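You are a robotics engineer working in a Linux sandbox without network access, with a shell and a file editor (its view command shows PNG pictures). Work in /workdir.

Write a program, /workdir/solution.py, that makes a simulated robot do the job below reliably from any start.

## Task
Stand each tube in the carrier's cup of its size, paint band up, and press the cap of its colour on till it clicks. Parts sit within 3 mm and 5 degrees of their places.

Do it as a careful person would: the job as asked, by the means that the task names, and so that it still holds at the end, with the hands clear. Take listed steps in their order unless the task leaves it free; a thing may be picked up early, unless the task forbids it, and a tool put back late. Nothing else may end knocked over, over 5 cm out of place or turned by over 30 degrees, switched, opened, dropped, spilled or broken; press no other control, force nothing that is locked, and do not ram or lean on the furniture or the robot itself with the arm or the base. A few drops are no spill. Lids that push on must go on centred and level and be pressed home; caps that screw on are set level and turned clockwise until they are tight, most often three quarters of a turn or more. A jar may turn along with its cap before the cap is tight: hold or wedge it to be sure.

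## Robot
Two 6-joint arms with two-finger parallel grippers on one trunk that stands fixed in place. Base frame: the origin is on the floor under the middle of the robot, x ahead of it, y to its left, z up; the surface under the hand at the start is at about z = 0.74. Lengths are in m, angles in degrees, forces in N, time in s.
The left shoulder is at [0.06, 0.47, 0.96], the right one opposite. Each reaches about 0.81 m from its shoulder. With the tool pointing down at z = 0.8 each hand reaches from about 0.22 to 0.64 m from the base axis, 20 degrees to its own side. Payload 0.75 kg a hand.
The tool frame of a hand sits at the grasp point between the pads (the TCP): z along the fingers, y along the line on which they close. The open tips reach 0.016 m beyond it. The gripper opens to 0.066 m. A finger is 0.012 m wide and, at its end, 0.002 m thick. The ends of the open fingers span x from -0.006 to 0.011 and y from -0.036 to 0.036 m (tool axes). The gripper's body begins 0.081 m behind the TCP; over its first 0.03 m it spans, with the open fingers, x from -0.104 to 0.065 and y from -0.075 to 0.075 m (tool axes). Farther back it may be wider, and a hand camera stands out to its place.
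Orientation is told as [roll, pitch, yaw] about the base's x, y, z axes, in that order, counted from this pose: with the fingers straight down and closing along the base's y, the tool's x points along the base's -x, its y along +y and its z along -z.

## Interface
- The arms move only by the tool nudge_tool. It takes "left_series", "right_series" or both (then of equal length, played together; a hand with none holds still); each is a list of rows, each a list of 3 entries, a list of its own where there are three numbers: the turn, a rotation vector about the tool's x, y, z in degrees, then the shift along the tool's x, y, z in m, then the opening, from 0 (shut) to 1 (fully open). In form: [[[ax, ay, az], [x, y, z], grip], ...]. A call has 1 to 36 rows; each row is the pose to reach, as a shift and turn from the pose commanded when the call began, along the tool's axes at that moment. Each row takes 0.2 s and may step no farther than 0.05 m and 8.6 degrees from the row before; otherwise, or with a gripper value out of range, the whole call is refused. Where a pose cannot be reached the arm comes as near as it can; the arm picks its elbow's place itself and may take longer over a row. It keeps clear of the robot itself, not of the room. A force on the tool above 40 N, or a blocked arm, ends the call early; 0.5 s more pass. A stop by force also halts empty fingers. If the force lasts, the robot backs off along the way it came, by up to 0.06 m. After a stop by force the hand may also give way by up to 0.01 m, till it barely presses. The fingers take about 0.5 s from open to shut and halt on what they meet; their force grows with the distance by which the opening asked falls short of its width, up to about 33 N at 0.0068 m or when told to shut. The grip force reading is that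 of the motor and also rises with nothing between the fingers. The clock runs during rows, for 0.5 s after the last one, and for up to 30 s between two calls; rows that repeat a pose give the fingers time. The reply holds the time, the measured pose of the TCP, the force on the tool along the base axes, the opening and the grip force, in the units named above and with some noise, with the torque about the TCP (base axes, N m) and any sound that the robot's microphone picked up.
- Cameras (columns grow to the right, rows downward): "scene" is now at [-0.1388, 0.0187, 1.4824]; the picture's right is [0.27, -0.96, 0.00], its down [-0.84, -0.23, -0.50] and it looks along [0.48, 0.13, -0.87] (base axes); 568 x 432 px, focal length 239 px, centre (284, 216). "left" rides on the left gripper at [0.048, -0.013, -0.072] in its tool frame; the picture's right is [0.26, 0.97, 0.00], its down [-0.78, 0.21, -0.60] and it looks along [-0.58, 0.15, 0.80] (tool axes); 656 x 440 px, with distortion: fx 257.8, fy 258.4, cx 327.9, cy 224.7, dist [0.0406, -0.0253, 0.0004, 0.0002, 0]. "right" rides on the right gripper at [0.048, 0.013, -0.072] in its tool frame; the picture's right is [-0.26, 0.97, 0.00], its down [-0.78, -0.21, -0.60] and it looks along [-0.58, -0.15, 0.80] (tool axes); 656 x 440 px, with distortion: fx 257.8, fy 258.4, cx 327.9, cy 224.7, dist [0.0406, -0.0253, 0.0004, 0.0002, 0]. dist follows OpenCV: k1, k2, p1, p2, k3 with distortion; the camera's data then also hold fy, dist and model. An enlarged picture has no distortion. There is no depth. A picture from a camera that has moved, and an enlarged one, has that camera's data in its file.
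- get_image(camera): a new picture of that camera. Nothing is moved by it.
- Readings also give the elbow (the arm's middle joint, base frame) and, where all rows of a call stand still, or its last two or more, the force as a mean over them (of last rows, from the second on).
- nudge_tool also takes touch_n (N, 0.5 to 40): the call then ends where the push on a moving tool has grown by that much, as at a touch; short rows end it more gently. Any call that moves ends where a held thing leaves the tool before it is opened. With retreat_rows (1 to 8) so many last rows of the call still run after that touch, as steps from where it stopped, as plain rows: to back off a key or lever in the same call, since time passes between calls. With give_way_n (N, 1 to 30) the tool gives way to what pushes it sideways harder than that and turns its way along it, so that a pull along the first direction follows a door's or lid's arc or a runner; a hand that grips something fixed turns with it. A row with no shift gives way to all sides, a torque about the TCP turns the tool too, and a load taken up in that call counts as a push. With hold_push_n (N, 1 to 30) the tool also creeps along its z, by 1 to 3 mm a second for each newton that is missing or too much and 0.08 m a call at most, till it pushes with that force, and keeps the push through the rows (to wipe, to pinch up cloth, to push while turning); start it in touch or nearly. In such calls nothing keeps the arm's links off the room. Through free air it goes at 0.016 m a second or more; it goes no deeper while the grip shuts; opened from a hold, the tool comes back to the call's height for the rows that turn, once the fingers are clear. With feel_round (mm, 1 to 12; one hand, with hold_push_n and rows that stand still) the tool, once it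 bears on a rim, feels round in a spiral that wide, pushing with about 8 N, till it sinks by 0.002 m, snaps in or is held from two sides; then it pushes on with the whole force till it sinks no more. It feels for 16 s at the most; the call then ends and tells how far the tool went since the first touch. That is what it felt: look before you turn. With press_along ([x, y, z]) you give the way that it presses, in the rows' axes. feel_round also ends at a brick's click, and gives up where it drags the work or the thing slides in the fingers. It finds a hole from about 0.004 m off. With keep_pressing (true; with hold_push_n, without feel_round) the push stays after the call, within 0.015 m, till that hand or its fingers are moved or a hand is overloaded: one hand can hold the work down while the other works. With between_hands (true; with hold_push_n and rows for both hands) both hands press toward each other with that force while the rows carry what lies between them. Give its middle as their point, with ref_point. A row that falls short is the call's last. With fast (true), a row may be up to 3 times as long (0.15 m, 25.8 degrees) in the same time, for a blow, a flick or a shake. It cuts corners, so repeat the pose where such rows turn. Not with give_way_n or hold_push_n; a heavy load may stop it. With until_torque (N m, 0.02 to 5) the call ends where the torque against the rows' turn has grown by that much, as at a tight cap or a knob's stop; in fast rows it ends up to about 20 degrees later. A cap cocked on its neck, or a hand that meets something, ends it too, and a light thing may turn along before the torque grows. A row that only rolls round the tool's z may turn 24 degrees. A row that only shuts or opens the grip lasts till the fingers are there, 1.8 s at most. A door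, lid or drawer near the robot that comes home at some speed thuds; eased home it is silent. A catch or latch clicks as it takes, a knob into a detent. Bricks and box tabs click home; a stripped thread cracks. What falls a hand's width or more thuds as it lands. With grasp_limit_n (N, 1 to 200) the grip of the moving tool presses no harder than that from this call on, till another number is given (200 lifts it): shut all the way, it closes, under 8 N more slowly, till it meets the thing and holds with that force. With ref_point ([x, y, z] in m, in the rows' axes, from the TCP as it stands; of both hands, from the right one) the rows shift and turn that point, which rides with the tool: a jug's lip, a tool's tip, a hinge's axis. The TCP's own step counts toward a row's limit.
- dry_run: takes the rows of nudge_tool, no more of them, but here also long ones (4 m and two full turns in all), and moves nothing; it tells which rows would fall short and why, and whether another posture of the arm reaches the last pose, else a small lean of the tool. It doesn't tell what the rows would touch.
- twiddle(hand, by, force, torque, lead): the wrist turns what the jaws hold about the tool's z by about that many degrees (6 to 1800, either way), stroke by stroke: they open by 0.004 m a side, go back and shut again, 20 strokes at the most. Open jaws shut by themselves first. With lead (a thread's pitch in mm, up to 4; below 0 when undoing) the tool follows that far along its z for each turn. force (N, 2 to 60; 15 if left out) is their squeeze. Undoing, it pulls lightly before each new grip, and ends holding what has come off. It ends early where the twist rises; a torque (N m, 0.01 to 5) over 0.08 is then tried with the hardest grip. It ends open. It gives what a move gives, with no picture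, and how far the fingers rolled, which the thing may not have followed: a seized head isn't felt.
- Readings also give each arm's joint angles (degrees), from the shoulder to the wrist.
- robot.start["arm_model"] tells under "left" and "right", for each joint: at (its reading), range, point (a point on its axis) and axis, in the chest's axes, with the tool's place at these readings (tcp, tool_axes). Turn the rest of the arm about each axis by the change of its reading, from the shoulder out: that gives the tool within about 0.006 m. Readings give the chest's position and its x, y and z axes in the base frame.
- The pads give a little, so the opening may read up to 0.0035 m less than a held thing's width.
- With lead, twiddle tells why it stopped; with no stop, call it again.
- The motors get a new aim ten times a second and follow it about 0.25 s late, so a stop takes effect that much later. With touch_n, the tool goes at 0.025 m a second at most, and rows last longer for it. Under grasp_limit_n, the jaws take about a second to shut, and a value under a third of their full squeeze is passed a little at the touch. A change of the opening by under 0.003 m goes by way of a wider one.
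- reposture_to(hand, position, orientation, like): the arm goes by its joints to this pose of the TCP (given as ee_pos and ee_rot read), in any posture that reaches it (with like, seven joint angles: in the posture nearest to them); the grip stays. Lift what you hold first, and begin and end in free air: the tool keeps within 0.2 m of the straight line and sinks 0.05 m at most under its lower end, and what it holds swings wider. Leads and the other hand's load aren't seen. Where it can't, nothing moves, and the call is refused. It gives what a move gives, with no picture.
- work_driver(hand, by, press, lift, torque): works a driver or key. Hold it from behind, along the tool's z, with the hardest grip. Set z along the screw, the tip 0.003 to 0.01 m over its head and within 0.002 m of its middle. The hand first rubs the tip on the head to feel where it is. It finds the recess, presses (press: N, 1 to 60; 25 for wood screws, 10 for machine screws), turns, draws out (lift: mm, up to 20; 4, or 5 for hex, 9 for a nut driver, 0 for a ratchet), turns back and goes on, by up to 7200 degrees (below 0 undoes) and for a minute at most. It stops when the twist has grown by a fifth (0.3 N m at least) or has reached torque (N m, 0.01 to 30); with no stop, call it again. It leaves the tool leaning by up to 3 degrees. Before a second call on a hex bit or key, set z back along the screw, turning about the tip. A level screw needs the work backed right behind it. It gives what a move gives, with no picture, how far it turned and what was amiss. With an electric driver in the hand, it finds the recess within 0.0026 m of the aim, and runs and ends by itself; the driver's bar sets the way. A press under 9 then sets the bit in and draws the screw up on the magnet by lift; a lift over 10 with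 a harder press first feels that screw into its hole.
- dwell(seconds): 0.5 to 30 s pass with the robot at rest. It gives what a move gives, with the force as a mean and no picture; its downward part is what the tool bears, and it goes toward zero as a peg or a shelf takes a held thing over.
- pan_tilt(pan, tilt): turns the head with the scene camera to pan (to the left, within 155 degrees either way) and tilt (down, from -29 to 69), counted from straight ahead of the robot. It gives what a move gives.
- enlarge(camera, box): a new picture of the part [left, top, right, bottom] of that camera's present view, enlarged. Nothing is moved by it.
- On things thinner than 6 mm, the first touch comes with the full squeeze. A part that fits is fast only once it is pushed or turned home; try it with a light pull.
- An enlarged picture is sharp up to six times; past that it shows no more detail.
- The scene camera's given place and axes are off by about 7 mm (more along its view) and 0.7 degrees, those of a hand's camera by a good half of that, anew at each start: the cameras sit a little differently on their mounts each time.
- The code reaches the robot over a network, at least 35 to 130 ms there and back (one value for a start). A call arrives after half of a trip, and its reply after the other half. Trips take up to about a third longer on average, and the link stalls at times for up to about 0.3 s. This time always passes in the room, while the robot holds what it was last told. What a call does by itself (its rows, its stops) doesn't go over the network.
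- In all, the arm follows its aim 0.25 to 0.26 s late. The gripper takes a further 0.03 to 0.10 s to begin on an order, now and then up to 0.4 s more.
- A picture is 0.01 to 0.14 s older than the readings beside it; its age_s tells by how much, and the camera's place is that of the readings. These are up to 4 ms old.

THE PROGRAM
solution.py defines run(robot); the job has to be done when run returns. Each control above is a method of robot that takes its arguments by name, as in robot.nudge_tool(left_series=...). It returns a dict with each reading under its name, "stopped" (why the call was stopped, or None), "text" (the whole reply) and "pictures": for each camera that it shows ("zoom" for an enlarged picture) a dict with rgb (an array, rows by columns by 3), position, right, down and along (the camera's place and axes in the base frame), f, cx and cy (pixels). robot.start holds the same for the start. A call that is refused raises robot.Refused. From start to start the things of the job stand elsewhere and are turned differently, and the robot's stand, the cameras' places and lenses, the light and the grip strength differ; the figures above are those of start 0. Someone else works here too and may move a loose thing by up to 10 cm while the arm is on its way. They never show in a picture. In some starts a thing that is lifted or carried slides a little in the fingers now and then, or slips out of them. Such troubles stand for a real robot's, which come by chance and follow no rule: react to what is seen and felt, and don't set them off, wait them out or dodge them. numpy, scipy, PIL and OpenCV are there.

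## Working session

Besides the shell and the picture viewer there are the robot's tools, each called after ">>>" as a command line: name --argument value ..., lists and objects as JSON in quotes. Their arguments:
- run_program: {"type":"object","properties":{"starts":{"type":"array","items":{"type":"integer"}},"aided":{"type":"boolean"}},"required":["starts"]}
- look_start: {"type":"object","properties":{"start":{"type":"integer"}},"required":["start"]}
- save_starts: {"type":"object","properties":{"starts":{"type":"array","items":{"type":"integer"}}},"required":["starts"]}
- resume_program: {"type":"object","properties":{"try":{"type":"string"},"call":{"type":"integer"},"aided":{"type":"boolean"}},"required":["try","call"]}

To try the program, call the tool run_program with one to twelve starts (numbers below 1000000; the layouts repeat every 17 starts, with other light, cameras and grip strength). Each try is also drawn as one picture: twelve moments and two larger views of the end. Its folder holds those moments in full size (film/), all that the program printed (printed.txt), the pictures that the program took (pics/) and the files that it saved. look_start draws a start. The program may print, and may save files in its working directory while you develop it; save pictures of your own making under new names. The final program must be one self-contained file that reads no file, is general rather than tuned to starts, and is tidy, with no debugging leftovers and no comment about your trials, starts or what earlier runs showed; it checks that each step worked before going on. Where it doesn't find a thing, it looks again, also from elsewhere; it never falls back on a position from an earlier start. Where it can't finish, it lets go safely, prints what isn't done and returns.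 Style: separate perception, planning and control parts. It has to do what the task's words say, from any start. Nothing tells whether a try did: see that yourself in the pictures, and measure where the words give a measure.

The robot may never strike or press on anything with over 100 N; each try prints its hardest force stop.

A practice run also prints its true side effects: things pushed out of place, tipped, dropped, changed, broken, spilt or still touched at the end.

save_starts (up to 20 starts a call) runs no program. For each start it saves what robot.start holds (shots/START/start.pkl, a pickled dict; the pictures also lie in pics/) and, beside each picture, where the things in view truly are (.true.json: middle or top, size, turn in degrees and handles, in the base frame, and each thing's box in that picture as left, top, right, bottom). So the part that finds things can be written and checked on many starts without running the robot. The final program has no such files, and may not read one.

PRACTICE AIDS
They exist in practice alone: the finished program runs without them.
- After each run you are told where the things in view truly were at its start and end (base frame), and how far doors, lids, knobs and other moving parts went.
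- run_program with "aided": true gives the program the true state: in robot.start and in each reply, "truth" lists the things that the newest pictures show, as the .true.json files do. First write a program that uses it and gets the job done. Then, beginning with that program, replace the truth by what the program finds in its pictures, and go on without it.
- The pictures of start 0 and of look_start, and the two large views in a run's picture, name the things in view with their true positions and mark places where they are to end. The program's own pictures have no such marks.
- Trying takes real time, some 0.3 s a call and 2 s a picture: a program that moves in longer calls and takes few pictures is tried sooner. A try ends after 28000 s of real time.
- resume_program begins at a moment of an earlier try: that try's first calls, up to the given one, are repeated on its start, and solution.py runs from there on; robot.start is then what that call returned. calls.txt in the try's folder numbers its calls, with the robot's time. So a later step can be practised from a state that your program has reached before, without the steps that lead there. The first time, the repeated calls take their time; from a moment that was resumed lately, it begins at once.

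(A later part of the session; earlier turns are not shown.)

```bash
cd /workdir/dev; cat src/h_job.py; cat src/a_base.py
```

```text
# --------------------------------------------------------------------------
# The job
# --------------------------------------------------------------------------

class Job:
    """Takes one part after another home, and takes stock after any setback."""

    HEAD_POSES = ((0, 50), (14, 55), (-14, 45))
    LOOKOUTS = ((0.38, 0.12), (0.62, 0.12), (0.62, 0.4), (0.38, 0.4))
    MOST_STEPS, MOST_FAILURES = 80, 9

    def __init__(self, robot):
        self.carrier = Carrier()
        self.tubes = [Tube(colour, self.carrier) for colour in TUBE_RADII]
        self.caps = [Cap(tube) for tube in self.tubes]
        self.parts = [self.carrier, *self.tubes, *self.caps]
        self.belief = Belief({side: Chain(side, robot.start) for side in SIDES}, self.parts)
        self.rig = Rig(robot, self.belief)
        self.eyes = Eyes(self.rig, self.belief)
        self.planner = Planner(self.belief, self.carrier)
        self.skills = Skills(self.rig, self.eyes, self.planner)
        self.uncalibrated, self.order, self.failures = list(SIDES), (), Counter()

    # Taking stock

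    def outlooks(self):
        """Points one camera after another at the table, and yields its name."""
        for side in SIDES:
            self.skills.park(side)
        for pan, tilt in self.HEAD_POSES:
            self.rig.move("pan_tilt", pan=pan, tilt=tilt)
            self.eyes.take("scene")
            yield "scene"
        for side, (x, y) in itertools.product(SIDES, self.LOOKOUTS):
            if self.skills.overlook(side, np.array([x, y * self.belief.chains[side].sign, TABLE])):
                yield side

    def survey(self):
        """See or find each part that isn't in a hand, if need be from elsewhere."""
        belief = self.belief
        lost = [part for part in self.parts if belief.parent.get(part) not in SIDES
                and (belief.knows(part) or self.failures[part] < self.MOST_FAILURES)]

        def located(survey, part):
            hangs_on_lost = part in belief.parent and not belief.knows(part)
            return not hangs_on_lost and (survey.confirm(part) or survey.search(part))

        for camera in self.outlooks():
            survey = Survey(self.eyes, camera)
            lost = [part for part in lost if not located(survey, part)]
            if not lost:
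                return
        self.failures.update(3 * lost)

    def calibrate(self, side):
        """Learn an arm's errors from seeing the parts in several postures."""
        layout, shoulder = self.belief.layout(), self.belief.chains[side].shoulder
        places = sorted((pose[:3, 3] for pose in layout.values()),
                        key=lambda place: length(place - shoulder))
        target = (np.mean(places[:4], axis=0) + layout[self.carrier][:3, 3]) / 2
        self.skills.park(OTHER[side])
        for posture in self.planner.calibration_postures(side, target):
            self.skills.travel(side, posture)
            self.eyes.study(side)

    def note_rack(self):
        """The tubes start out on two rails, which stay in the way."""
        for tube in filter(self.belief.knows, self.tubes):
            pose = self.belief.pose(tube)
            across = unit(np.cross(pose[:3, 2], UP))
            for along in (-0.04, 0.04):
                centre = carry(pose, along * UP)
                self.belief.fixtures.append(np.r_[centre[:2], TABLE + 0.018, across, 0.04, 0.009])

    def take_stock(self):
        for side in SIDES:
            self.skills.back_off(side)
        self.survey()
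        if not self.belief.knows(self.carrier):
            raise Setback("the carrier isn't to be found")
        while self.uncalibrated:
            self.calibrate(self.uncalibrated[0])
            self.uncalibrated.pop(0)
        if not self.belief.fixtures:
            self.note_rack()
        self.order = self.planner.order([cap for cap in self.caps if not self.done(cap)])

    # Working

    def seated(self, part):
        return self.belief.knows(part) and self.belief.parent[part] is part.mate

    def done(self, part):
        return self.seated(part) and (isinstance(part, Tube) or part in self.skills.clicked)

    def next_part(self):
        """What is in a hand comes first, then each tube and its cap in turn.

        A part that keeps failing is left for later, and in the end given up.
        """
        for side in SIDES:
            held = self.belief.held_by(side)
            if held and self.failures[held] < 2 * self.MOST_FAILURES:
                return held
        due = [cap if self.done(cap.mate) else cap.mate for cap in self.order]
        due = [part for part in due if not self.done(part) and self.belief.knows(part)
               and self.failures[part] < self.MOST_FAILURES]
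        return min(due, key=lambda part: self.failures[part] // 3, default=None)

    def fetch(self, part):
        stance = self.planner.best_picking(part, self.belief.layout())
        if stance.cost == np.inf:
            self.skills.inspect(part)
            stance = self.planner.best_picking(part, self.belief.layout())
        self.skills.pick(part, possible(stance, "take the %s to its place" % part.name))

    def deliver(self, side, part):
        """Take a held part home, or pass it on if that is the easier way."""
        planner, skills = self.planner, self.skills
        layout, grip = self.belief.layout(), self.belief.local[part]
        direct = detour = planner.placing(side, part, grip, layout)
        if direct.cost > planner.EASY:
            detour = planner.passing_on(part, layout)(side, grip)
        if detour.cost < direct.cost and detour.side != side:
            skills.hand_over(side, part, detour.grip)
        elif detour.cost < direct.cost:
            skills.set_down(part, detour)
        else:
            fit = skills.stand if isinstance(part, Tube) else skills.press_on
            fit(part, possible(direct, "place the %s as it is held" % part.name))

    def put_away(self, side, part):
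        stance = self.planner.resting(side, part)
        self.skills.set_down(part, possible(stance, "put the %s down" % part.name))

    def advance(self, part):
        """Take a part one step nearer to its home."""
        parent = self.belief.parent[part]
        if parent is None:
            self.fetch(part)
        elif parent not in SIDES:
            stance = self.planner.pushing(part, self.belief.layout())
            self.skills.push_home(part, possible(stance, "press on the %s" % part.name))
        elif self.failures[part] < self.MOST_FAILURES and (
                isinstance(part, Tube) or self.done(part.mate)):
            self.deliver(parent, part)
        else:
            self.put_away(parent, part)

    def work(self):
        """Go on until, after a fresh look, nothing is left that can be done."""
        unsure = True
        for _ in range(self.MOST_STEPS):
            part = None
            try:
                if unsure:
                    self.take_stock()
                part = self.next_part()
                if part is None and unsure:
                    return
                unsure = part is None
                if part:
                    self.advance(part)
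            except Setback as setback:
                self.note(part, setback)
                unsure = True
                if self.failures[None] > self.MOST_FAILURES:
                    return

    def note(self, part, setback):
        print("Setback:", setback)
        self.failures[part] += 1
        self.belief.loosen()
        for side in SIDES:
            self.planner.avoid(side)

    def finish(self):
        """Empty and clear the hands, and tell what is left undone."""
        for side in SIDES:
            try:
                self.skills.back_off(side)
                if self.belief.held_by(side):
                    self.put_away(side, self.belief.held_by(side))
                self.skills.park(side)
            except Setback as setback:
                print("The %s hand isn't clear: %s" % (side, setback))
        undone = [part.name for part in self.tubes + self.caps if not self.done(part)]
        if undone:
            print("Not done:", ", ".join(undone))
        else:
            print("All tubes stand and all caps clicked.")


def run(robot):
    job = Job(robot)
    job.work()
    job.finish()
"""Stand four banded tubes in the carrier's cups and press their caps on.

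Perception keeps one estimate of the parts, the cameras and the arms' own
errors, and corrects it by fitting the parts' outlines to the pictures.
Planning picks hands, grips, postures and paths on that estimate.  Control
moves the soft arms in small, corrected steps.  The job ties them together,
checks every step and starts afresh from a new look when one fails.

Lengths are in metres and angles in radians; poses are 4 x 4 matrices.
"""
import functools
import itertools
from collections import Counter, namedtuple

import cv2
import numpy as np
from scipy.spatial.transform import Rotation

SIDES = ("left", "right")
OTHER = {"left": "right", "right": "left"}
TABLE = 0.74
FULL_OPENING = 0.066
DEG = np.pi / 180
UP = np.array([0.0, 0.0, 1.0])
FINGERS_DOWN = np.diag([-1.0, 1.0, -1.0])


class Setback(Exception):
    """A step did not work out; the job looks again and plans anew."""


# --------------------------------------------------------------------------
# Geometry
# --------------------------------------------------------------------------

def length(vectors):
    return np.sqrt(np.sum(np.square(vectors), axis=-1))


def unit(vectors):
    return vectors / np.maximum(length(vectors), 1e-12)[..., None]


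def rotation(*vector):
    return cv2.Rodrigues(np.array(vector, float))[0]


def pose_of(position=(0, 0, 0), axes=None):
    pose = np.eye(4)
    pose[:3, 3] = position
    if axes is not None:
        pose[:3, :3] = axes
    return pose


def inverse(pose):
    return pose_of(-pose[:3, 3] @ pose[:3, :3], pose[:3, :3].T)


def carry(pose, points):
    return np.asarray(points) @ pose[:3, :3].T + pose[:3, 3]


def shifted(pose, shift):
    return pose_of(pose[:3, 3] + shift, pose[:3, :3])


def spun(pose, angle):
    """The pose turned about its own z."""
    return pose @ pose_of(axes=rotation(0, 0, angle))


def from_twist(twist):
    return pose_of(twist[:3], rotation(*twist[3:]))


def to_twist(pose):
    turn = Rotation.from_matrix(pose[:3, :3]).as_rotvec()
    return np.r_[pose[:3, 3], turn]


def adjoint(pose):
    """Takes a twist from the pose's frame to its parent's."""
    matrix = np.zeros((6, 6))
    matrix[:3, :3] = matrix[3:, 3:] = pose[:3, :3]
    matrix[:3, 3:] = np.cross(pose[:3, 3], pose[:3, :3].T).T
    return matrix


def righted(pose, axis=UP):
    """The pose turned the shortest way until its z lies along the axis."""
    normal = np.cross(pose[:3, 2], axis)
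    angle = np.arctan2(length(normal), pose[:3, 2] @ axis)
    about = unit(normal) if length(normal) > 1e-9 else pose[:3, 0]
    return pose_of(pose[:3, 3], rotation(*about * angle) @ pose[:3, :3])


def turned_like(pose, like):
    """The pose turned about its z to match another as nearly as it can."""
    return righted(pose_of(pose[:3, 3], like[:3, :3]), pose[:3, 2])


def lean_of(pose):
    return np.arccos(np.clip(pose[2, 2], -1, 1))


def overturned(pose):
    return pose @ np.diag([-1.0, 1.0, -1.0, 1.0])


def lying(position, heading):
    """A pose whose z lies level along the heading and whose x points down."""
    return pose_of(position, rotation(0, 0, heading) @ rotation(0, np.pi / 2, 0))


def tool_axes(heading, lean):
    """The fingers lean from straight down toward the heading."""
    return rotation(0, 0, heading) @ rotation(0, -lean, 0) @ FINGERS_DOWN


def rod(start, end, start_radius, end_radius):
    """A chain of balls, as rows of x, y, z and radius."""
    start, end = np.r_[start, start_radius], np.r_[end, end_radius]
    count = length((end - start)[:3]) / ((start_radius + end_radius) / 2)
    return np.linspace(start, end, int(count) + 2)


def carry_balls(pose, balls):
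    return np.c_[carry(pose, balls[:, :3]), balls[:, 3]]


def ball_gap(balls, others):
    apart = length(balls[:, None, :3] - others[None, :, :3])
    return np.min(apart - balls[:, 3:] - others[:, 3])


def balls_hide(balls, eye, points, beyond=False):
    """Which sight lines run into a ball (also behind the point, if asked)."""
    centres = balls[:, :3] - eye
    outside = length(centres) > balls[:, 3] + 0.01
    centres, radii = centres[outside], balls[outside, 3]
    along = unit(points - eye) @ centres.T
    limit = np.inf if beyond else length(points - eye)[:, None]
    miss = np.sum(centres ** 2, axis=1) - along ** 2
    return np.any((miss < radii ** 2) & (along > 0) & (along < limit), axis=1)


class Cylinders:
    """Solid cylinders, given as rows of centre, axis, half length, radius."""

    def __init__(self, rows):
        rows = np.reshape(rows, (-1, 8))
        self.centres, self.axes = rows[:, :3], rows[:, 3:6]
        self.halves, self.radii = rows[:, 6], rows[:, 7]

    def gap(self, balls):
        offsets = balls[:, None, :3] - self.centres
        along = np.sum(offsets * self.axes, axis=-1)
        across = np.sqrt(np.abs(np.sum(offsets ** 2, axis=-1) - along ** 2))
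        outside = np.hypot(np.maximum(np.abs(along) - self.halves, 0),
                           np.maximum(across - self.radii, 0))
        return np.min(outside - balls[:, 3:], initial=1.0)

    def hide(self, eye, points, grow, beyond=False):
        """Which sight lines run into a cylinder grown by so much."""
        rays, start = points - eye, eye - self.centres
        ray_z = rays @ self.axes.T + 1e-12
        start_z = np.sum(start * self.axes, axis=1)
        a = np.sum(rays ** 2, axis=1)[:, None] - ray_z ** 2 + 1e-12
        b = rays @ start.T - ray_z * start_z
        c = np.sum(start ** 2, axis=1) - start_z ** 2 - (self.radii + grow) ** 2
        root = np.sqrt(np.maximum(b * b - a * c, 0))
        ends = [(sign * (self.halves + grow) - start_z) / ray_z for sign in (1, -1)]
        enter = np.maximum(np.maximum((-b - root) / a, np.minimum(*ends)), 0)
        leave = np.minimum((-b + root) / a, np.maximum(*ends))
        return np.any(enter < (leave if beyond else np.minimum(leave, 1)), axis=1)


# --------------------------------------------------------------------------
# Models of the parts and of the arms
# --------------------------------------------------------------------------

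# How the logarithm of red, green and blue rises on entering a surface.  Bare
# steel mirrors its surroundings, so that any change counts as its edge.
TINTS = {
    "yellow": (0.5, 0.5, -1.0),
    "red": (1.0, -0.75, -0.25),
    "blue": (-0.75, -0.25, 1.0),
    "green": (-1.0, 1.0, 0.0),
    "black": (-0.33, -0.33, -0.33),
    "grey": (-1.0, 0.0, 1.0),
    "steel": (0.0, 0.0, 0.0),
}
TUBE_RADII = {"yellow": 0.010, "red": 0.0125, "blue": 0.015, "green": 0.0175}
EDGE_STEP = 0.002


def edge_rows(points, tangents, outwards, tint):
    """An outline is rows of a point, its tangent, the way out and the tint."""
    return np.hstack(np.broadcast_arrays(points, tangents, outwards, TINTS[tint]))


def straight_edge(start, end, outward, tint, step=EDGE_STEP):
    start, end = np.array(start), np.array(end)
    count = max(int(length(end - start) / step), 1)
    points = start + np.outer((np.arange(count) + 0.5) / count, end - start)
    return edge_rows(points, unit(end - start), outward, tint)


def round_edge(height, radius, middle, half_angle, tint, outward=None):
    count = max(int(2 * half_angle * radius / EDGE_STEP), 3)
    angles = middle + np.linspace(-half_angle, half_angle, count + 2)[1:-1]
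    radial = np.c_[np.cos(angles), np.sin(angles), np.zeros(count)]
    return edge_rows(radius * radial + height * UP, np.cross(UP, radial),
                     radial if outward is None else outward, tint)


def facing(eye, radius):
    """Middle and half angle of the side of a cylinder that the eye sees."""
    ratio = min(radius / max(length(eye[:2]), 1e-9), 0.99)
    return np.arctan2(eye[1], eye[0]), np.arccos(ratio)


def flanks(eye, radius, low, high, tint):
    middle, half_angle = facing(eye, radius)
    edges = []
    for angle in (middle - half_angle, middle + half_angle):
        radial = np.array([np.cos(angle), np.sin(angle), 0])
        edges.append(straight_edge(radius * radial + low * UP,
                                   radius * radial + high * UP, radial, tint))
    return edges


def end_edge(eye, radius, height, way, tint):
    """The outline at the end of a cylinder that faces up (way 1) or down."""
    middle, half_angle = facing(eye, radius)
    if (eye[2] - height) * way > 0:
        return round_edge(height, radius, middle + np.pi, np.pi - half_angle, tint)
    return round_edge(height, radius, middle, half_angle, tint, way * UP)


def silhouette(eye, radius, low, high, tint):
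    return flanks(eye, radius, low, high, tint) + [
        end_edge(eye, radius, low, -1, tint), end_edge(eye, radius, high, 1, tint)]


class RoundPart:
    """A tube or a cap; its frame is at its middle, with z toward its top.

    It belongs on its mate, at the pose of its seat there, and goes into or
    over the mate's mouth by its depth.
    """

    def home(self, layout):
        return layout[self.mate] @ self.seat

    def cylinders(self, pose):
        return [np.r_[pose[:3, 3], pose[:3, 2], self.half, self.radius]]

    def balls(self):
        end = max(self.half - self.radius / 2, 0) * UP
        return rod(-end, end, 1.1 * self.radius, 1.1 * self.radius)


class Tube(RoundPart):
    half = 0.065
    band = (0.0195, 0.037)
    depth = 0.037
    wall = 0.0021

    def __init__(self, colour, carrier):
        self.name, self.colour, self.mate = colour + " tube", colour, carrier
        self.radius = TUBE_RADII[colour]
        self.mass = 12 * self.radius
        self.seat = pose_of((carrier.cups[colour], 0, carrier.floor + self.half))
        self.height_in_rack = 0.012 + np.sqrt(2) * self.radius

    def outline(self, eye):
        low, high = self.band
        middle, half_angle = facing(eye, self.radius)
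        edges = flanks(eye, self.radius, -self.half, low, "steel")
        edges += flanks(eye, self.radius, low, high, self.colour)
        edges += flanks(eye, self.radius, high, self.half, "steel")
        for way, height in ((-1, low), (1, high)):
            edges.append(round_edge(height, self.radius, middle, half_angle,
                                    self.colour, way * UP))
            edges.append(end_edge(eye, self.radius, way * self.half, way, "steel"))
            if way * eye[2] - self.half > 0.3 * length(eye[:2]):
                bore = self.radius - self.wall
                edges.append(round_edge(way * self.half, bore, 0, np.pi, "black"))
        return np.vstack(edges)


class Cap(RoundPart):
    half = 0.0103
    depth = 0.0175
    bevel = 0.0005
    mass = 0.01

    def __init__(self, tube):
        self.name, self.colour, self.mate = tube.colour + " cap", tube.colour, tube
        self.radius = tube.radius + 0.003
        self.seat = pose_of((tube.half - self.depth + self.half) * UP)

    def outline(self, eye):
        end = self.half - self.bevel
        return np.vstack(silhouette(eye, self.radius, -end, end, self.colour))


class Carrier:
    """Its frame lies on the table under the row of cups, x along the row."""

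    name = "carrier"
    cups = {"yellow": -0.1055, "red": -0.040, "blue": 0.0303, "green": 0.1057}
    wall, floor, rim = 0.0063, 0.008, 0.045
    corners = np.array([[-0.1445, -0.0468, 0.0075], [0.1445, -0.0468, 0.0075],
                        [0.1445, 0.0351, 0.0075], [-0.1445, 0.0351, 0.0075]])

    def cylinders(self, pose):
        half = (self.rim - self.floor) / 2
        return [np.r_[carry(pose, (x, 0, self.floor + half)), pose[:3, 2], half,
                      TUBE_RADII[colour] + self.wall] for colour, x in self.cups.items()]

    def outline(self, eye):
        edges = []
        for colour, x in self.cups.items():
            cup = np.vstack(silhouette(eye - (x, 0, 0), TUBE_RADII[colour] + self.wall,
                                       self.floor, self.rim, "black"))
            cup[:, 0] += x
            edges.append(cup)
        for start, end in zip(self.corners, np.roll(self.corners, -1, axis=0)):
            outward = np.cross(unit(end - start), UP)
            drop = start[2] * UP * (outward @ (eye - start) > 0)
            edges.append(straight_edge(start - drop, end - drop, outward, "grey", 0.006))
        return np.vstack(edges)


PAD_X = 0.0025
FINGER = np.vstack(
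    [rod((PAD_X + spread * 0.002, 0.002, 0.013), (0.005 + spread * 0.019, 0.012, -0.05),
         0.003, 0.011) for spread in (-1, 0, 1)]
    + [rod((x, 0.012, -0.06), (x, 0.012, -0.07), 0.013, 0.013) for x in (-0.008, 0.014)])
PALM = np.vstack([
    rod((0, -0.062, -0.093), (0, 0.062, -0.093), 0.022, 0.022),
    rod((0, 0, -0.115), (0, 0, -0.2), 0.03, 0.036),
    rod((-0.03, 0, -0.116), (-0.06, 0, -0.116), 0.018, 0.018),
    rod((-0.07, 0, -0.113), (-0.088, 0, -0.106), 0.026, 0.026)])


class Chain:
    """Kinematics and shape of one arm, from the robot's own model of it."""

    def __init__(self, side, start):
        model = start["arm_model"][side]
        points = np.array(model["point"])
        self.sign = 1 if side == "left" else -1
        self.shoulder = points[1] + start["chest position"]
        upper = points[3] - points[1]
        self.upper, self.fore = length(upper), length(points[5] - points[3])
        self.hand = length(model["tcp"] - points[5])
        self.crank = np.arccos(upper[2] / self.upper) - model["at"][1] * DEG
        self.low, self.high = np.delete(model["range"], 2, axis=0).T * DEG
        tool = read_pose(start, side)
        self.camera = inverse(tool) @ picture_pose(start["pictures"][side])
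        housing = self.camera[:3, 3] - 0.013 * self.camera[:3, 2]
        stalk = rod(housing, housing * (0.5, 1, 1), 0.013, 0.008)
        self.body = np.vstack([PALM, stalk])

    def links(self, q):
        """The tool's pose, and each joint's axis and a point on it."""
        base = rotation(0, 0, -self.sign * q[0])
        rise = q[1] + self.crank
        elbow = self.shoulder + self.upper * base @ (np.sin(rise), 0, np.cos(rise))
        fore = base @ rotation(0, q[1] + q[2], 0)
        wrist = elbow + self.fore * fore[:, 2]
        hand = fore @ rotation(0, 0, -self.sign * q[3]) @ rotation(0, q[4], 0)
        tool = pose_of(wrist + self.hand * hand[:, 2],
                       hand @ rotation(0, 0, -self.sign * q[5]))
        axes = np.array([-self.sign * UP, base[:, 1], base[:, 1], -self.sign * fore[:, 2],
                         hand[:, 1], -self.sign * hand[:, 2]])
        return tool, axes, np.array([self.shoulder] * 2 + [elbow] + [wrist] * 3)

    def pose(self, q):
        return self.links(q)[0]

    def jacobian(self, q):
        """Twists about the base's origin, one column for each joint."""
        _, axes, points = self.links(q)
        return np.hstack([np.cross(points, axes), axes]).T

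    def torques(self, q, load):
        """The pull of gravity on each joint, in N m."""
        tool, axes, points = self.links(q)
        shoulder, elbow, wrist, tip = points[1], points[2], points[3], tool[:3, 3]
        weights = ((2, 0.8, (shoulder + 2 * elbow) / 3), (3, 0.75, (elbow + wrist) / 2),
                   (6, 0.75, (wrist + tip) / 2), (6, load, tip))
        torques = np.zeros(6)
        for joints, mass, centre in weights:
            levers = np.sum(np.cross(UP, centre - points) * axes, axis=1)
            torques[:joints] += 9.81 * mass * levers[:joints]
        return torques

    def postures(self, pose):
        """The joint angles that give the pose, whatever the joints' ranges."""
        wrist = pose[:3, 3] - self.hand * pose[:3, 2] - self.shoulder
        reach = length(wrist)
        if not 0.1 < reach < self.upper + self.fore:
            return []
        upper, fore = self.upper, self.fore
        swing = np.arctan2(wrist[1], wrist[0])
        lift = (np.arccos(wrist[2] / reach) - self.crank
                - np.arccos((upper ** 2 + reach ** 2 - fore ** 2) / (2 * upper * reach)))
        bend = self.crank + np.arccos((reach ** 2 - upper ** 2 - fore ** 2) / (2 * upper * fore))
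        rest = (rotation(0, 0, swing) @ rotation(0, lift + bend, 0)).T @ pose[:3, :3]
        return [np.array([-self.sign * swing, lift, bend,
                          -self.sign * np.arctan2(way * rest[1, 2], way * rest[0, 2]),
                          way * np.arccos(np.clip(rest[2, 2], -1, 1)),
                          -self.sign * np.arctan2(way * rest[2, 1], -way * rest[2, 0])])
                for way in (1, -1)]

    def margin(self, q):
        return min(np.min(q - self.low), np.min(self.high - q))

    def balls(self, q, opening):
        """The fingers, and the rest of the hand and the arm, as balls."""
        tool, _, points = self.links(q)
        shoulder, elbow, wrist = points[1:4]
        finger = FINGER + (0, opening / 2, 0, 0)
        fingers = carry_balls(tool, np.vstack([finger, finger * (1, -1, 1, 1)]))
        forearm = unit(elbow - wrist)
        return fingers, np.vstack([
            carry_balls(tool, self.body),
            rod(wrist + 0.03 * forearm, wrist + 0.09 * forearm, 0.042, 0.05),
            rod(wrist + 0.13 * forearm, elbow, 0.033, 0.04),
            rod(elbow, shoulder, 0.05, 0.06)])


def read_pose(reply, side):
    turn = Rotation.from_euler("xyz", reply[side + "_ee_rot"], degrees=True)
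    return pose_of(reply[side + "_ee_pos"], turn.as_matrix() @ FINGERS_DOWN)


def picture_pose(picture):
    axes = np.array([picture["right"], picture["down"], picture["along"]]).T
    return pose_of(picture["position"], Rotation.from_matrix(axes).as_matrix())
```

```bash
cd /workdir/dev; cat src/g_skills.py
```

```text
# --------------------------------------------------------------------------
# Control: moves guided by sight
# --------------------------------------------------------------------------

class Skills:
    """Picking a part, passing it on, fitting it and letting it go."""

    SLIDE = spreads(0.5, 0.05, 0.5, 0.1, 0.8, 0.1)
    GRASP = spreads(1.5, 0.3, 1.5, 0.6, 2, 0.6)
    PLAY = spreads(0.5, 0.5, 0.3, 0.7, 0.7, 0)
    SNUG = spreads(0.2, 0.2, 0.7, 0.5, 0.5, 0)
    RUN_UP = 0.02
    HOVER_GAPS = (0.01, 0.004) + (0.003,) * 7
    ALIGNED = {Tube: 0.0009, Cap: 0.0005}
    TRIES = 4

    def __init__(self, rig, eyes, planner):
        self.rig, self.eyes, self.planner = rig, eyes, planner
        self.arms, self.belief, self.clicked = rig.arms, eyes.belief, set()

    # Moving

    def travel(self, side, posture):
        self.arms[side].travel(self.planner.route(side, posture))
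        self.allow_slide(side, 4)

    def park(self, side):
        posture = self.planner.parked(side)
        if np.max(np.abs(posture - self.belief.true_joints(side))) > 6 * DEG:
            self.travel(side, posture)

    def posture_for(self, side, tool, near):
        posture = self.planner.follow(side, near, tool)
        if posture is None:
            raise Setback("the %s arm can't reach there" % side)
        return posture

    def bring(self, side, tool):
        self.arms[side].step(self.posture_for(side, tool, self.belief.true_joints(side)))

    def shift(self, side, way):
        """Draw the hand along a straight way, as far as the arm reaches."""
        start, count = self.belief.pose(side), int(length(way) / 0.031) + 1
        for share in np.arange(1, count + 1) / count:
            posture = self.planner.follow(side, self.belief.true_joints(side),
                                          shifted(start, share * way))
            if posture is not None:
                self.arms[side].step(posture)

    def posture_with(self, side, part, goal):
        """The nearest posture that has the held part at a pose."""
        tool = turned_like(goal, self.belief.pose(part)) @ inverse(self.belief.local[part])
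        return self.posture_for(side, tool, self.belief.true_joints(side))

    def steer(self, side, part, goal):
        self.arms[side].step(self.posture_with(side, part, goal))

    def allow_slide(self, side, scale=1):
        held = self.belief.held_by(side)
        if held:
            self.belief.doubt(held, scale ** 2 * self.SLIDE)

    def overlook(self, side, target):
        """Take a hand to where it looks down on the target; false if it can't."""
        self.park(OTHER[side])
        posture = self.planner.overlooking(side, target)
        if posture is not None:
            self.travel(side, posture)
        return posture is not None

    def inspect(self, part):
        """Look at a part from close by, with the nearer hand."""
        place = self.belief.pose(part)[:3, 3]
        side = "left" if place[1] > 0 else "right"
        if self.overlook(side, place):
            self.eyes.study(side)

    # Gripping

    def holds(self, side, part):
        return -0.005 < self.arms[side].width - 2 * part.radius < 0.002

    def check_hold(self, side, part):
        if not self.holds(side, part):
            raise Setback("the %s hand doesn't hold the %s" % (side, part.name))

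    def approach(self, part, stance, way_out):
        """Come into a stance against the way out, looking as the hand nears."""
        side, hand = stance.side, self.belief.chains[stance.side].pose(stance.q)

        def tool(distance):
            pose = turned_like(self.belief.pose(part), hand @ stance.grip)
            return shifted(pose @ inverse(stance.grip), distance * way_out)

        self.travel(side, self.posture_for(side, tool(Planner.LIFT), stance.q))
        for distance in (0.038, 0.014, 0):
            self.eyes.observe(side, [part])
            if self.belief.pose(part)[:3, 2] @ (hand @ stance.grip)[:3, 2] < 0:
                raise Setback("the %s lies the other way round" % part.name)
            self.bring(side, tool(distance))

    def grasp(self, part, stance, way_out):
        """Shut the fingers on a part, which then rides centred between them."""
        side = stance.side
        self.arms[side].set_fingers(opening_for(part))
        self.approach(part, stance, way_out)
        self.arms[side].set_fingers(0)
        self.check_hold(side, part)
        hand = self.belief.pose(side)
        local = inverse(hand) @ self.belief.pose(part)
        local = righted(local, unit(local[:3, 2] * (1, 0, 1)))
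        local[1, 3] = 0
        self.belief.hang(part, side, hand @ local, self.GRASP)

    def look_at_load(self, side, part):
        self.check_hold(side, part)
        self.allow_slide(side, 2)
        self.eyes.observe(side, [part])

    def pick(self, part, stance):
        self.park(OTHER[stance.side])
        try:
            self.grasp(part, stance, UP)
        except Setback:
            if part in self.eyes.missed:
                Survey(self.eyes, stance.side).search(part)
            raise
        self.shift(stance.side, Planner.LIFT * UP)
        self.look_at_load(stance.side, part)

    def hand_over(self, giver, tube, grip):
        taker = OTHER[giver]
        giving, taking = self.planner.meeting(tube, giver, grip)
        self.park(taker)
        self.travel(giver, giving.q)
        self.look_at_load(giver, tube)
        self.grasp(tube, taking, -self.belief.chains[taker].pose(taking.q)[:3, 2])
        self.arms[giver].set_fingers(opening_for(tube))
        self.shift(giver, -Planner.LIFT * self.belief.pose(giver)[:3, 2])
        self.look_at_load(taker, tube)

    def set_down(self, part, stance):
        side = stance.side
        tool = self.belief.chains[side].pose(stance.q)
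        rest = tool @ stance.grip
        self.park(OTHER[side])
        self.travel(side, self.posture_for(side, shifted(tool, Planner.LIFT * UP), stance.q))
        for height in (0.03, 0.008, 0.001):
            self.check_hold(side, part)
            self.eyes.look(side, [part])
            self.steer(side, part, shifted(rest, height * UP))
        self.let_go(side, part, None, rest, spreads(3, 3, 2, 0.5, 0.5, 2))

    def let_go(self, side, part, parent, pose, covariance):
        """Open, draw back and see that the part has stayed."""
        self.arms[side].set_fingers(opening_for(part))
        self.belief.hang(part, parent, pose, covariance)
        self.shift(side, Planner.LIFT * UP)
        self.eyes.observe(side, [part], ["scene"], box_around(pose[:3, 3], 0.07))

    def back_off(self, side):
        """After a setback: stop pushing, see what the hand holds and draw it clear."""
        arm, held = self.arms[side], self.belief.held_by(side)
        if arm.stopped:
            arm.relax()
        if held:
            arm.set_fingers(0)
            if not self.holds(side, held):
                self.belief.forget(held)
            elif held in self.eyes.missed:
                Survey(self.eyes, side).search_hand(held)
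        if not self.belief.held_by(side) and arm.opening == 0:
            arm.set_fingers(min(arm.width + 0.02, FULL_OPENING))
        if self.planner.travel_gap(side)(self.belief.true_joints(side)) < 0.015:
            hand = self.belief.pose(side)
            self.shift(side, Planner.LIFT * (-hand[:3, 2] if hand[2, 3] > TABLE + 0.22 else UP))

    # Fitting a tube into its cup or a cap onto its tube

    def over_mouth(self, part, gap):
        """The part's pose with its lower end so far above its mate's mouth."""
        return part.home(self.belief.layout()) @ pose_of((part.depth + gap) * UP)

    def offset(self, part):
        """How far the part's lower end is beside the mouth, and above it."""
        end = carry(inverse(self.over_mouth(part, 0)) @ self.belief.pose(part), -part.half * UP)
        return length(end[:2]), end[2] + part.half

    def mouth(self, part):
        return carry(self.over_mouth(part, 0), -part.half * UP)

    def take_places(self, part, stance):
        """Carry the part high over its home and call the other hand to watch.

        Returns a function that looks at the part and its mate from all sides.
        """
        side, other = stance.side, OTHER[stance.side]
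        self.park(other)
        self.travel(side, self.planner.waiting(part, stance))
        around = np.array([part.radius + 0.005, part.radius + 0.005, 0.02])
        post = self.planner.watching(other, box_around(self.mouth(part), around), stance.q)
        if post is not None:
            self.travel(other, post)
        helpers = ["scene"] if post is None else [other, "scene"]

        def watch(slide=1):
            self.check_hold(side, part)
            self.allow_slide(side, slide)
            focus = box_around(self.mouth(part), np.array([0.04, 0.04, 0.085]))
            self.eyes.observe(side, [part.mate, part], helpers, focus)

        return watch

    def hover(self, side, part, watch):
        """Come down, again and again, until the part hangs true just over the mouth."""
        def aligned(scale):
            beside, above = self.offset(part)
            return beside < scale * self.ALIGNED[type(part)] and above < 0.006

        for attempt, gap in enumerate(self.HOVER_GAPS):
            self.arms[side].run_up(*(self.posture_with(side, part, self.over_mouth(part, height))
                                     for height in (gap + self.RUN_UP, gap)))
            if attempt == 0 or aligned(1 + attempt / 10):
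                watch()
                if aligned(1.2 + attempt / 10):
                    return True
        return False

    def sink(self, side, part, gap):
        """Lower the part along its mate's axis, with no correction sideways."""
        axis = self.belief.pose(part.mate)[:3, 2]
        arm, start, drop = self.arms[side], self.belief.pose(side), self.offset(part)[1] - gap
        origin, count = self.belief.true_joints(side), int(abs(drop) / 0.012) + 1
        before = origin
        for share in np.arange(1, count + 1) / count:
            posture = self.posture_for(side, shifted(start, -share * drop * axis), origin)
            arm.go_on(posture - before)
            before = posture

    def enter(self, side, part, watch):
        """Lower the part into or over its mate; false if it doesn't follow."""
        for _ in range(2):
            self.sink(side, part, -0.006)
            watch(slide=3)
            beside, above = self.offset(part)
            if beside > 0.0025 or above > 0:
                return False
            if above < -0.003:
                self.sink(side, part, 0.002 - part.depth)
                watch(slide=3)
                break
        return self.offset(part)[1] < 0.007 - part.depth

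    def mate(self, part, stance):
        side, watch = stance.side, self.take_places(part, stance)
        watch()
        clicks = self.rig.clicks
        for gap in np.arange(self.offset(part)[1] - 0.025, 0.04, -0.025):
            self.steer(side, part, self.over_mouth(part, gap))
        for _ in range(self.TRIES):
            if self.hover(side, part, watch) and self.enter(side, part, watch):
                return
            if self.rig.clicks > clicks:
                return
            self.shift(side, (0.02 - self.offset(part)[1]) * UP)
            watch(slide=3)
        raise Setback("the %s won't go home" % part.name)

    def stand(self, tube, stance):
        self.mate(tube, stance)
        self.let_go(stance.side, tube, tube.mate, tube.home(self.belief.layout()), self.PLAY)

    def press(self, side, cap, forces, clicks):
        """Press ever harder until a click has been heard since the count given."""
        for force in forces:
            if self.rig.clicks == clicks:
                self.arms[side].press_down(force)
        if self.rig.clicks > clicks:
            self.clicked.add(cap)
        self.arms[side].relax()
        self.belief.doubt(cap.mate, self.PLAY)

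    def press_on(self, cap, stance):
        clicks = self.rig.clicks
        self.clicked.discard(cap)
        self.mate(cap, stance)
        self.eyes.either_way.discard(cap)
        self.press(stance.side, cap, (12, 16, 20), clicks)
        self.let_go(stance.side, cap, cap.mate, cap.home(self.belief.layout()), self.SNUG)

    def push_home(self, cap, stance):
        """Press with the shut fingertips on a cap that sits on its tube."""
        side = stance.side
        self.park(OTHER[side])
        self.arms[side].set_fingers(0)
        self.approach(cap, stance, UP)
        self.press(side, cap, (10, 18, 26, 30), self.rig.clicks)
        self.belief.hang(cap, cap.mate, cap.home(self.belief.layout()), self.SNUG)
        self.shift(side, Planner.LIFT * UP)
        if cap not in self.clicked:
            raise Setback("the %s didn't click" % cap.name)
```

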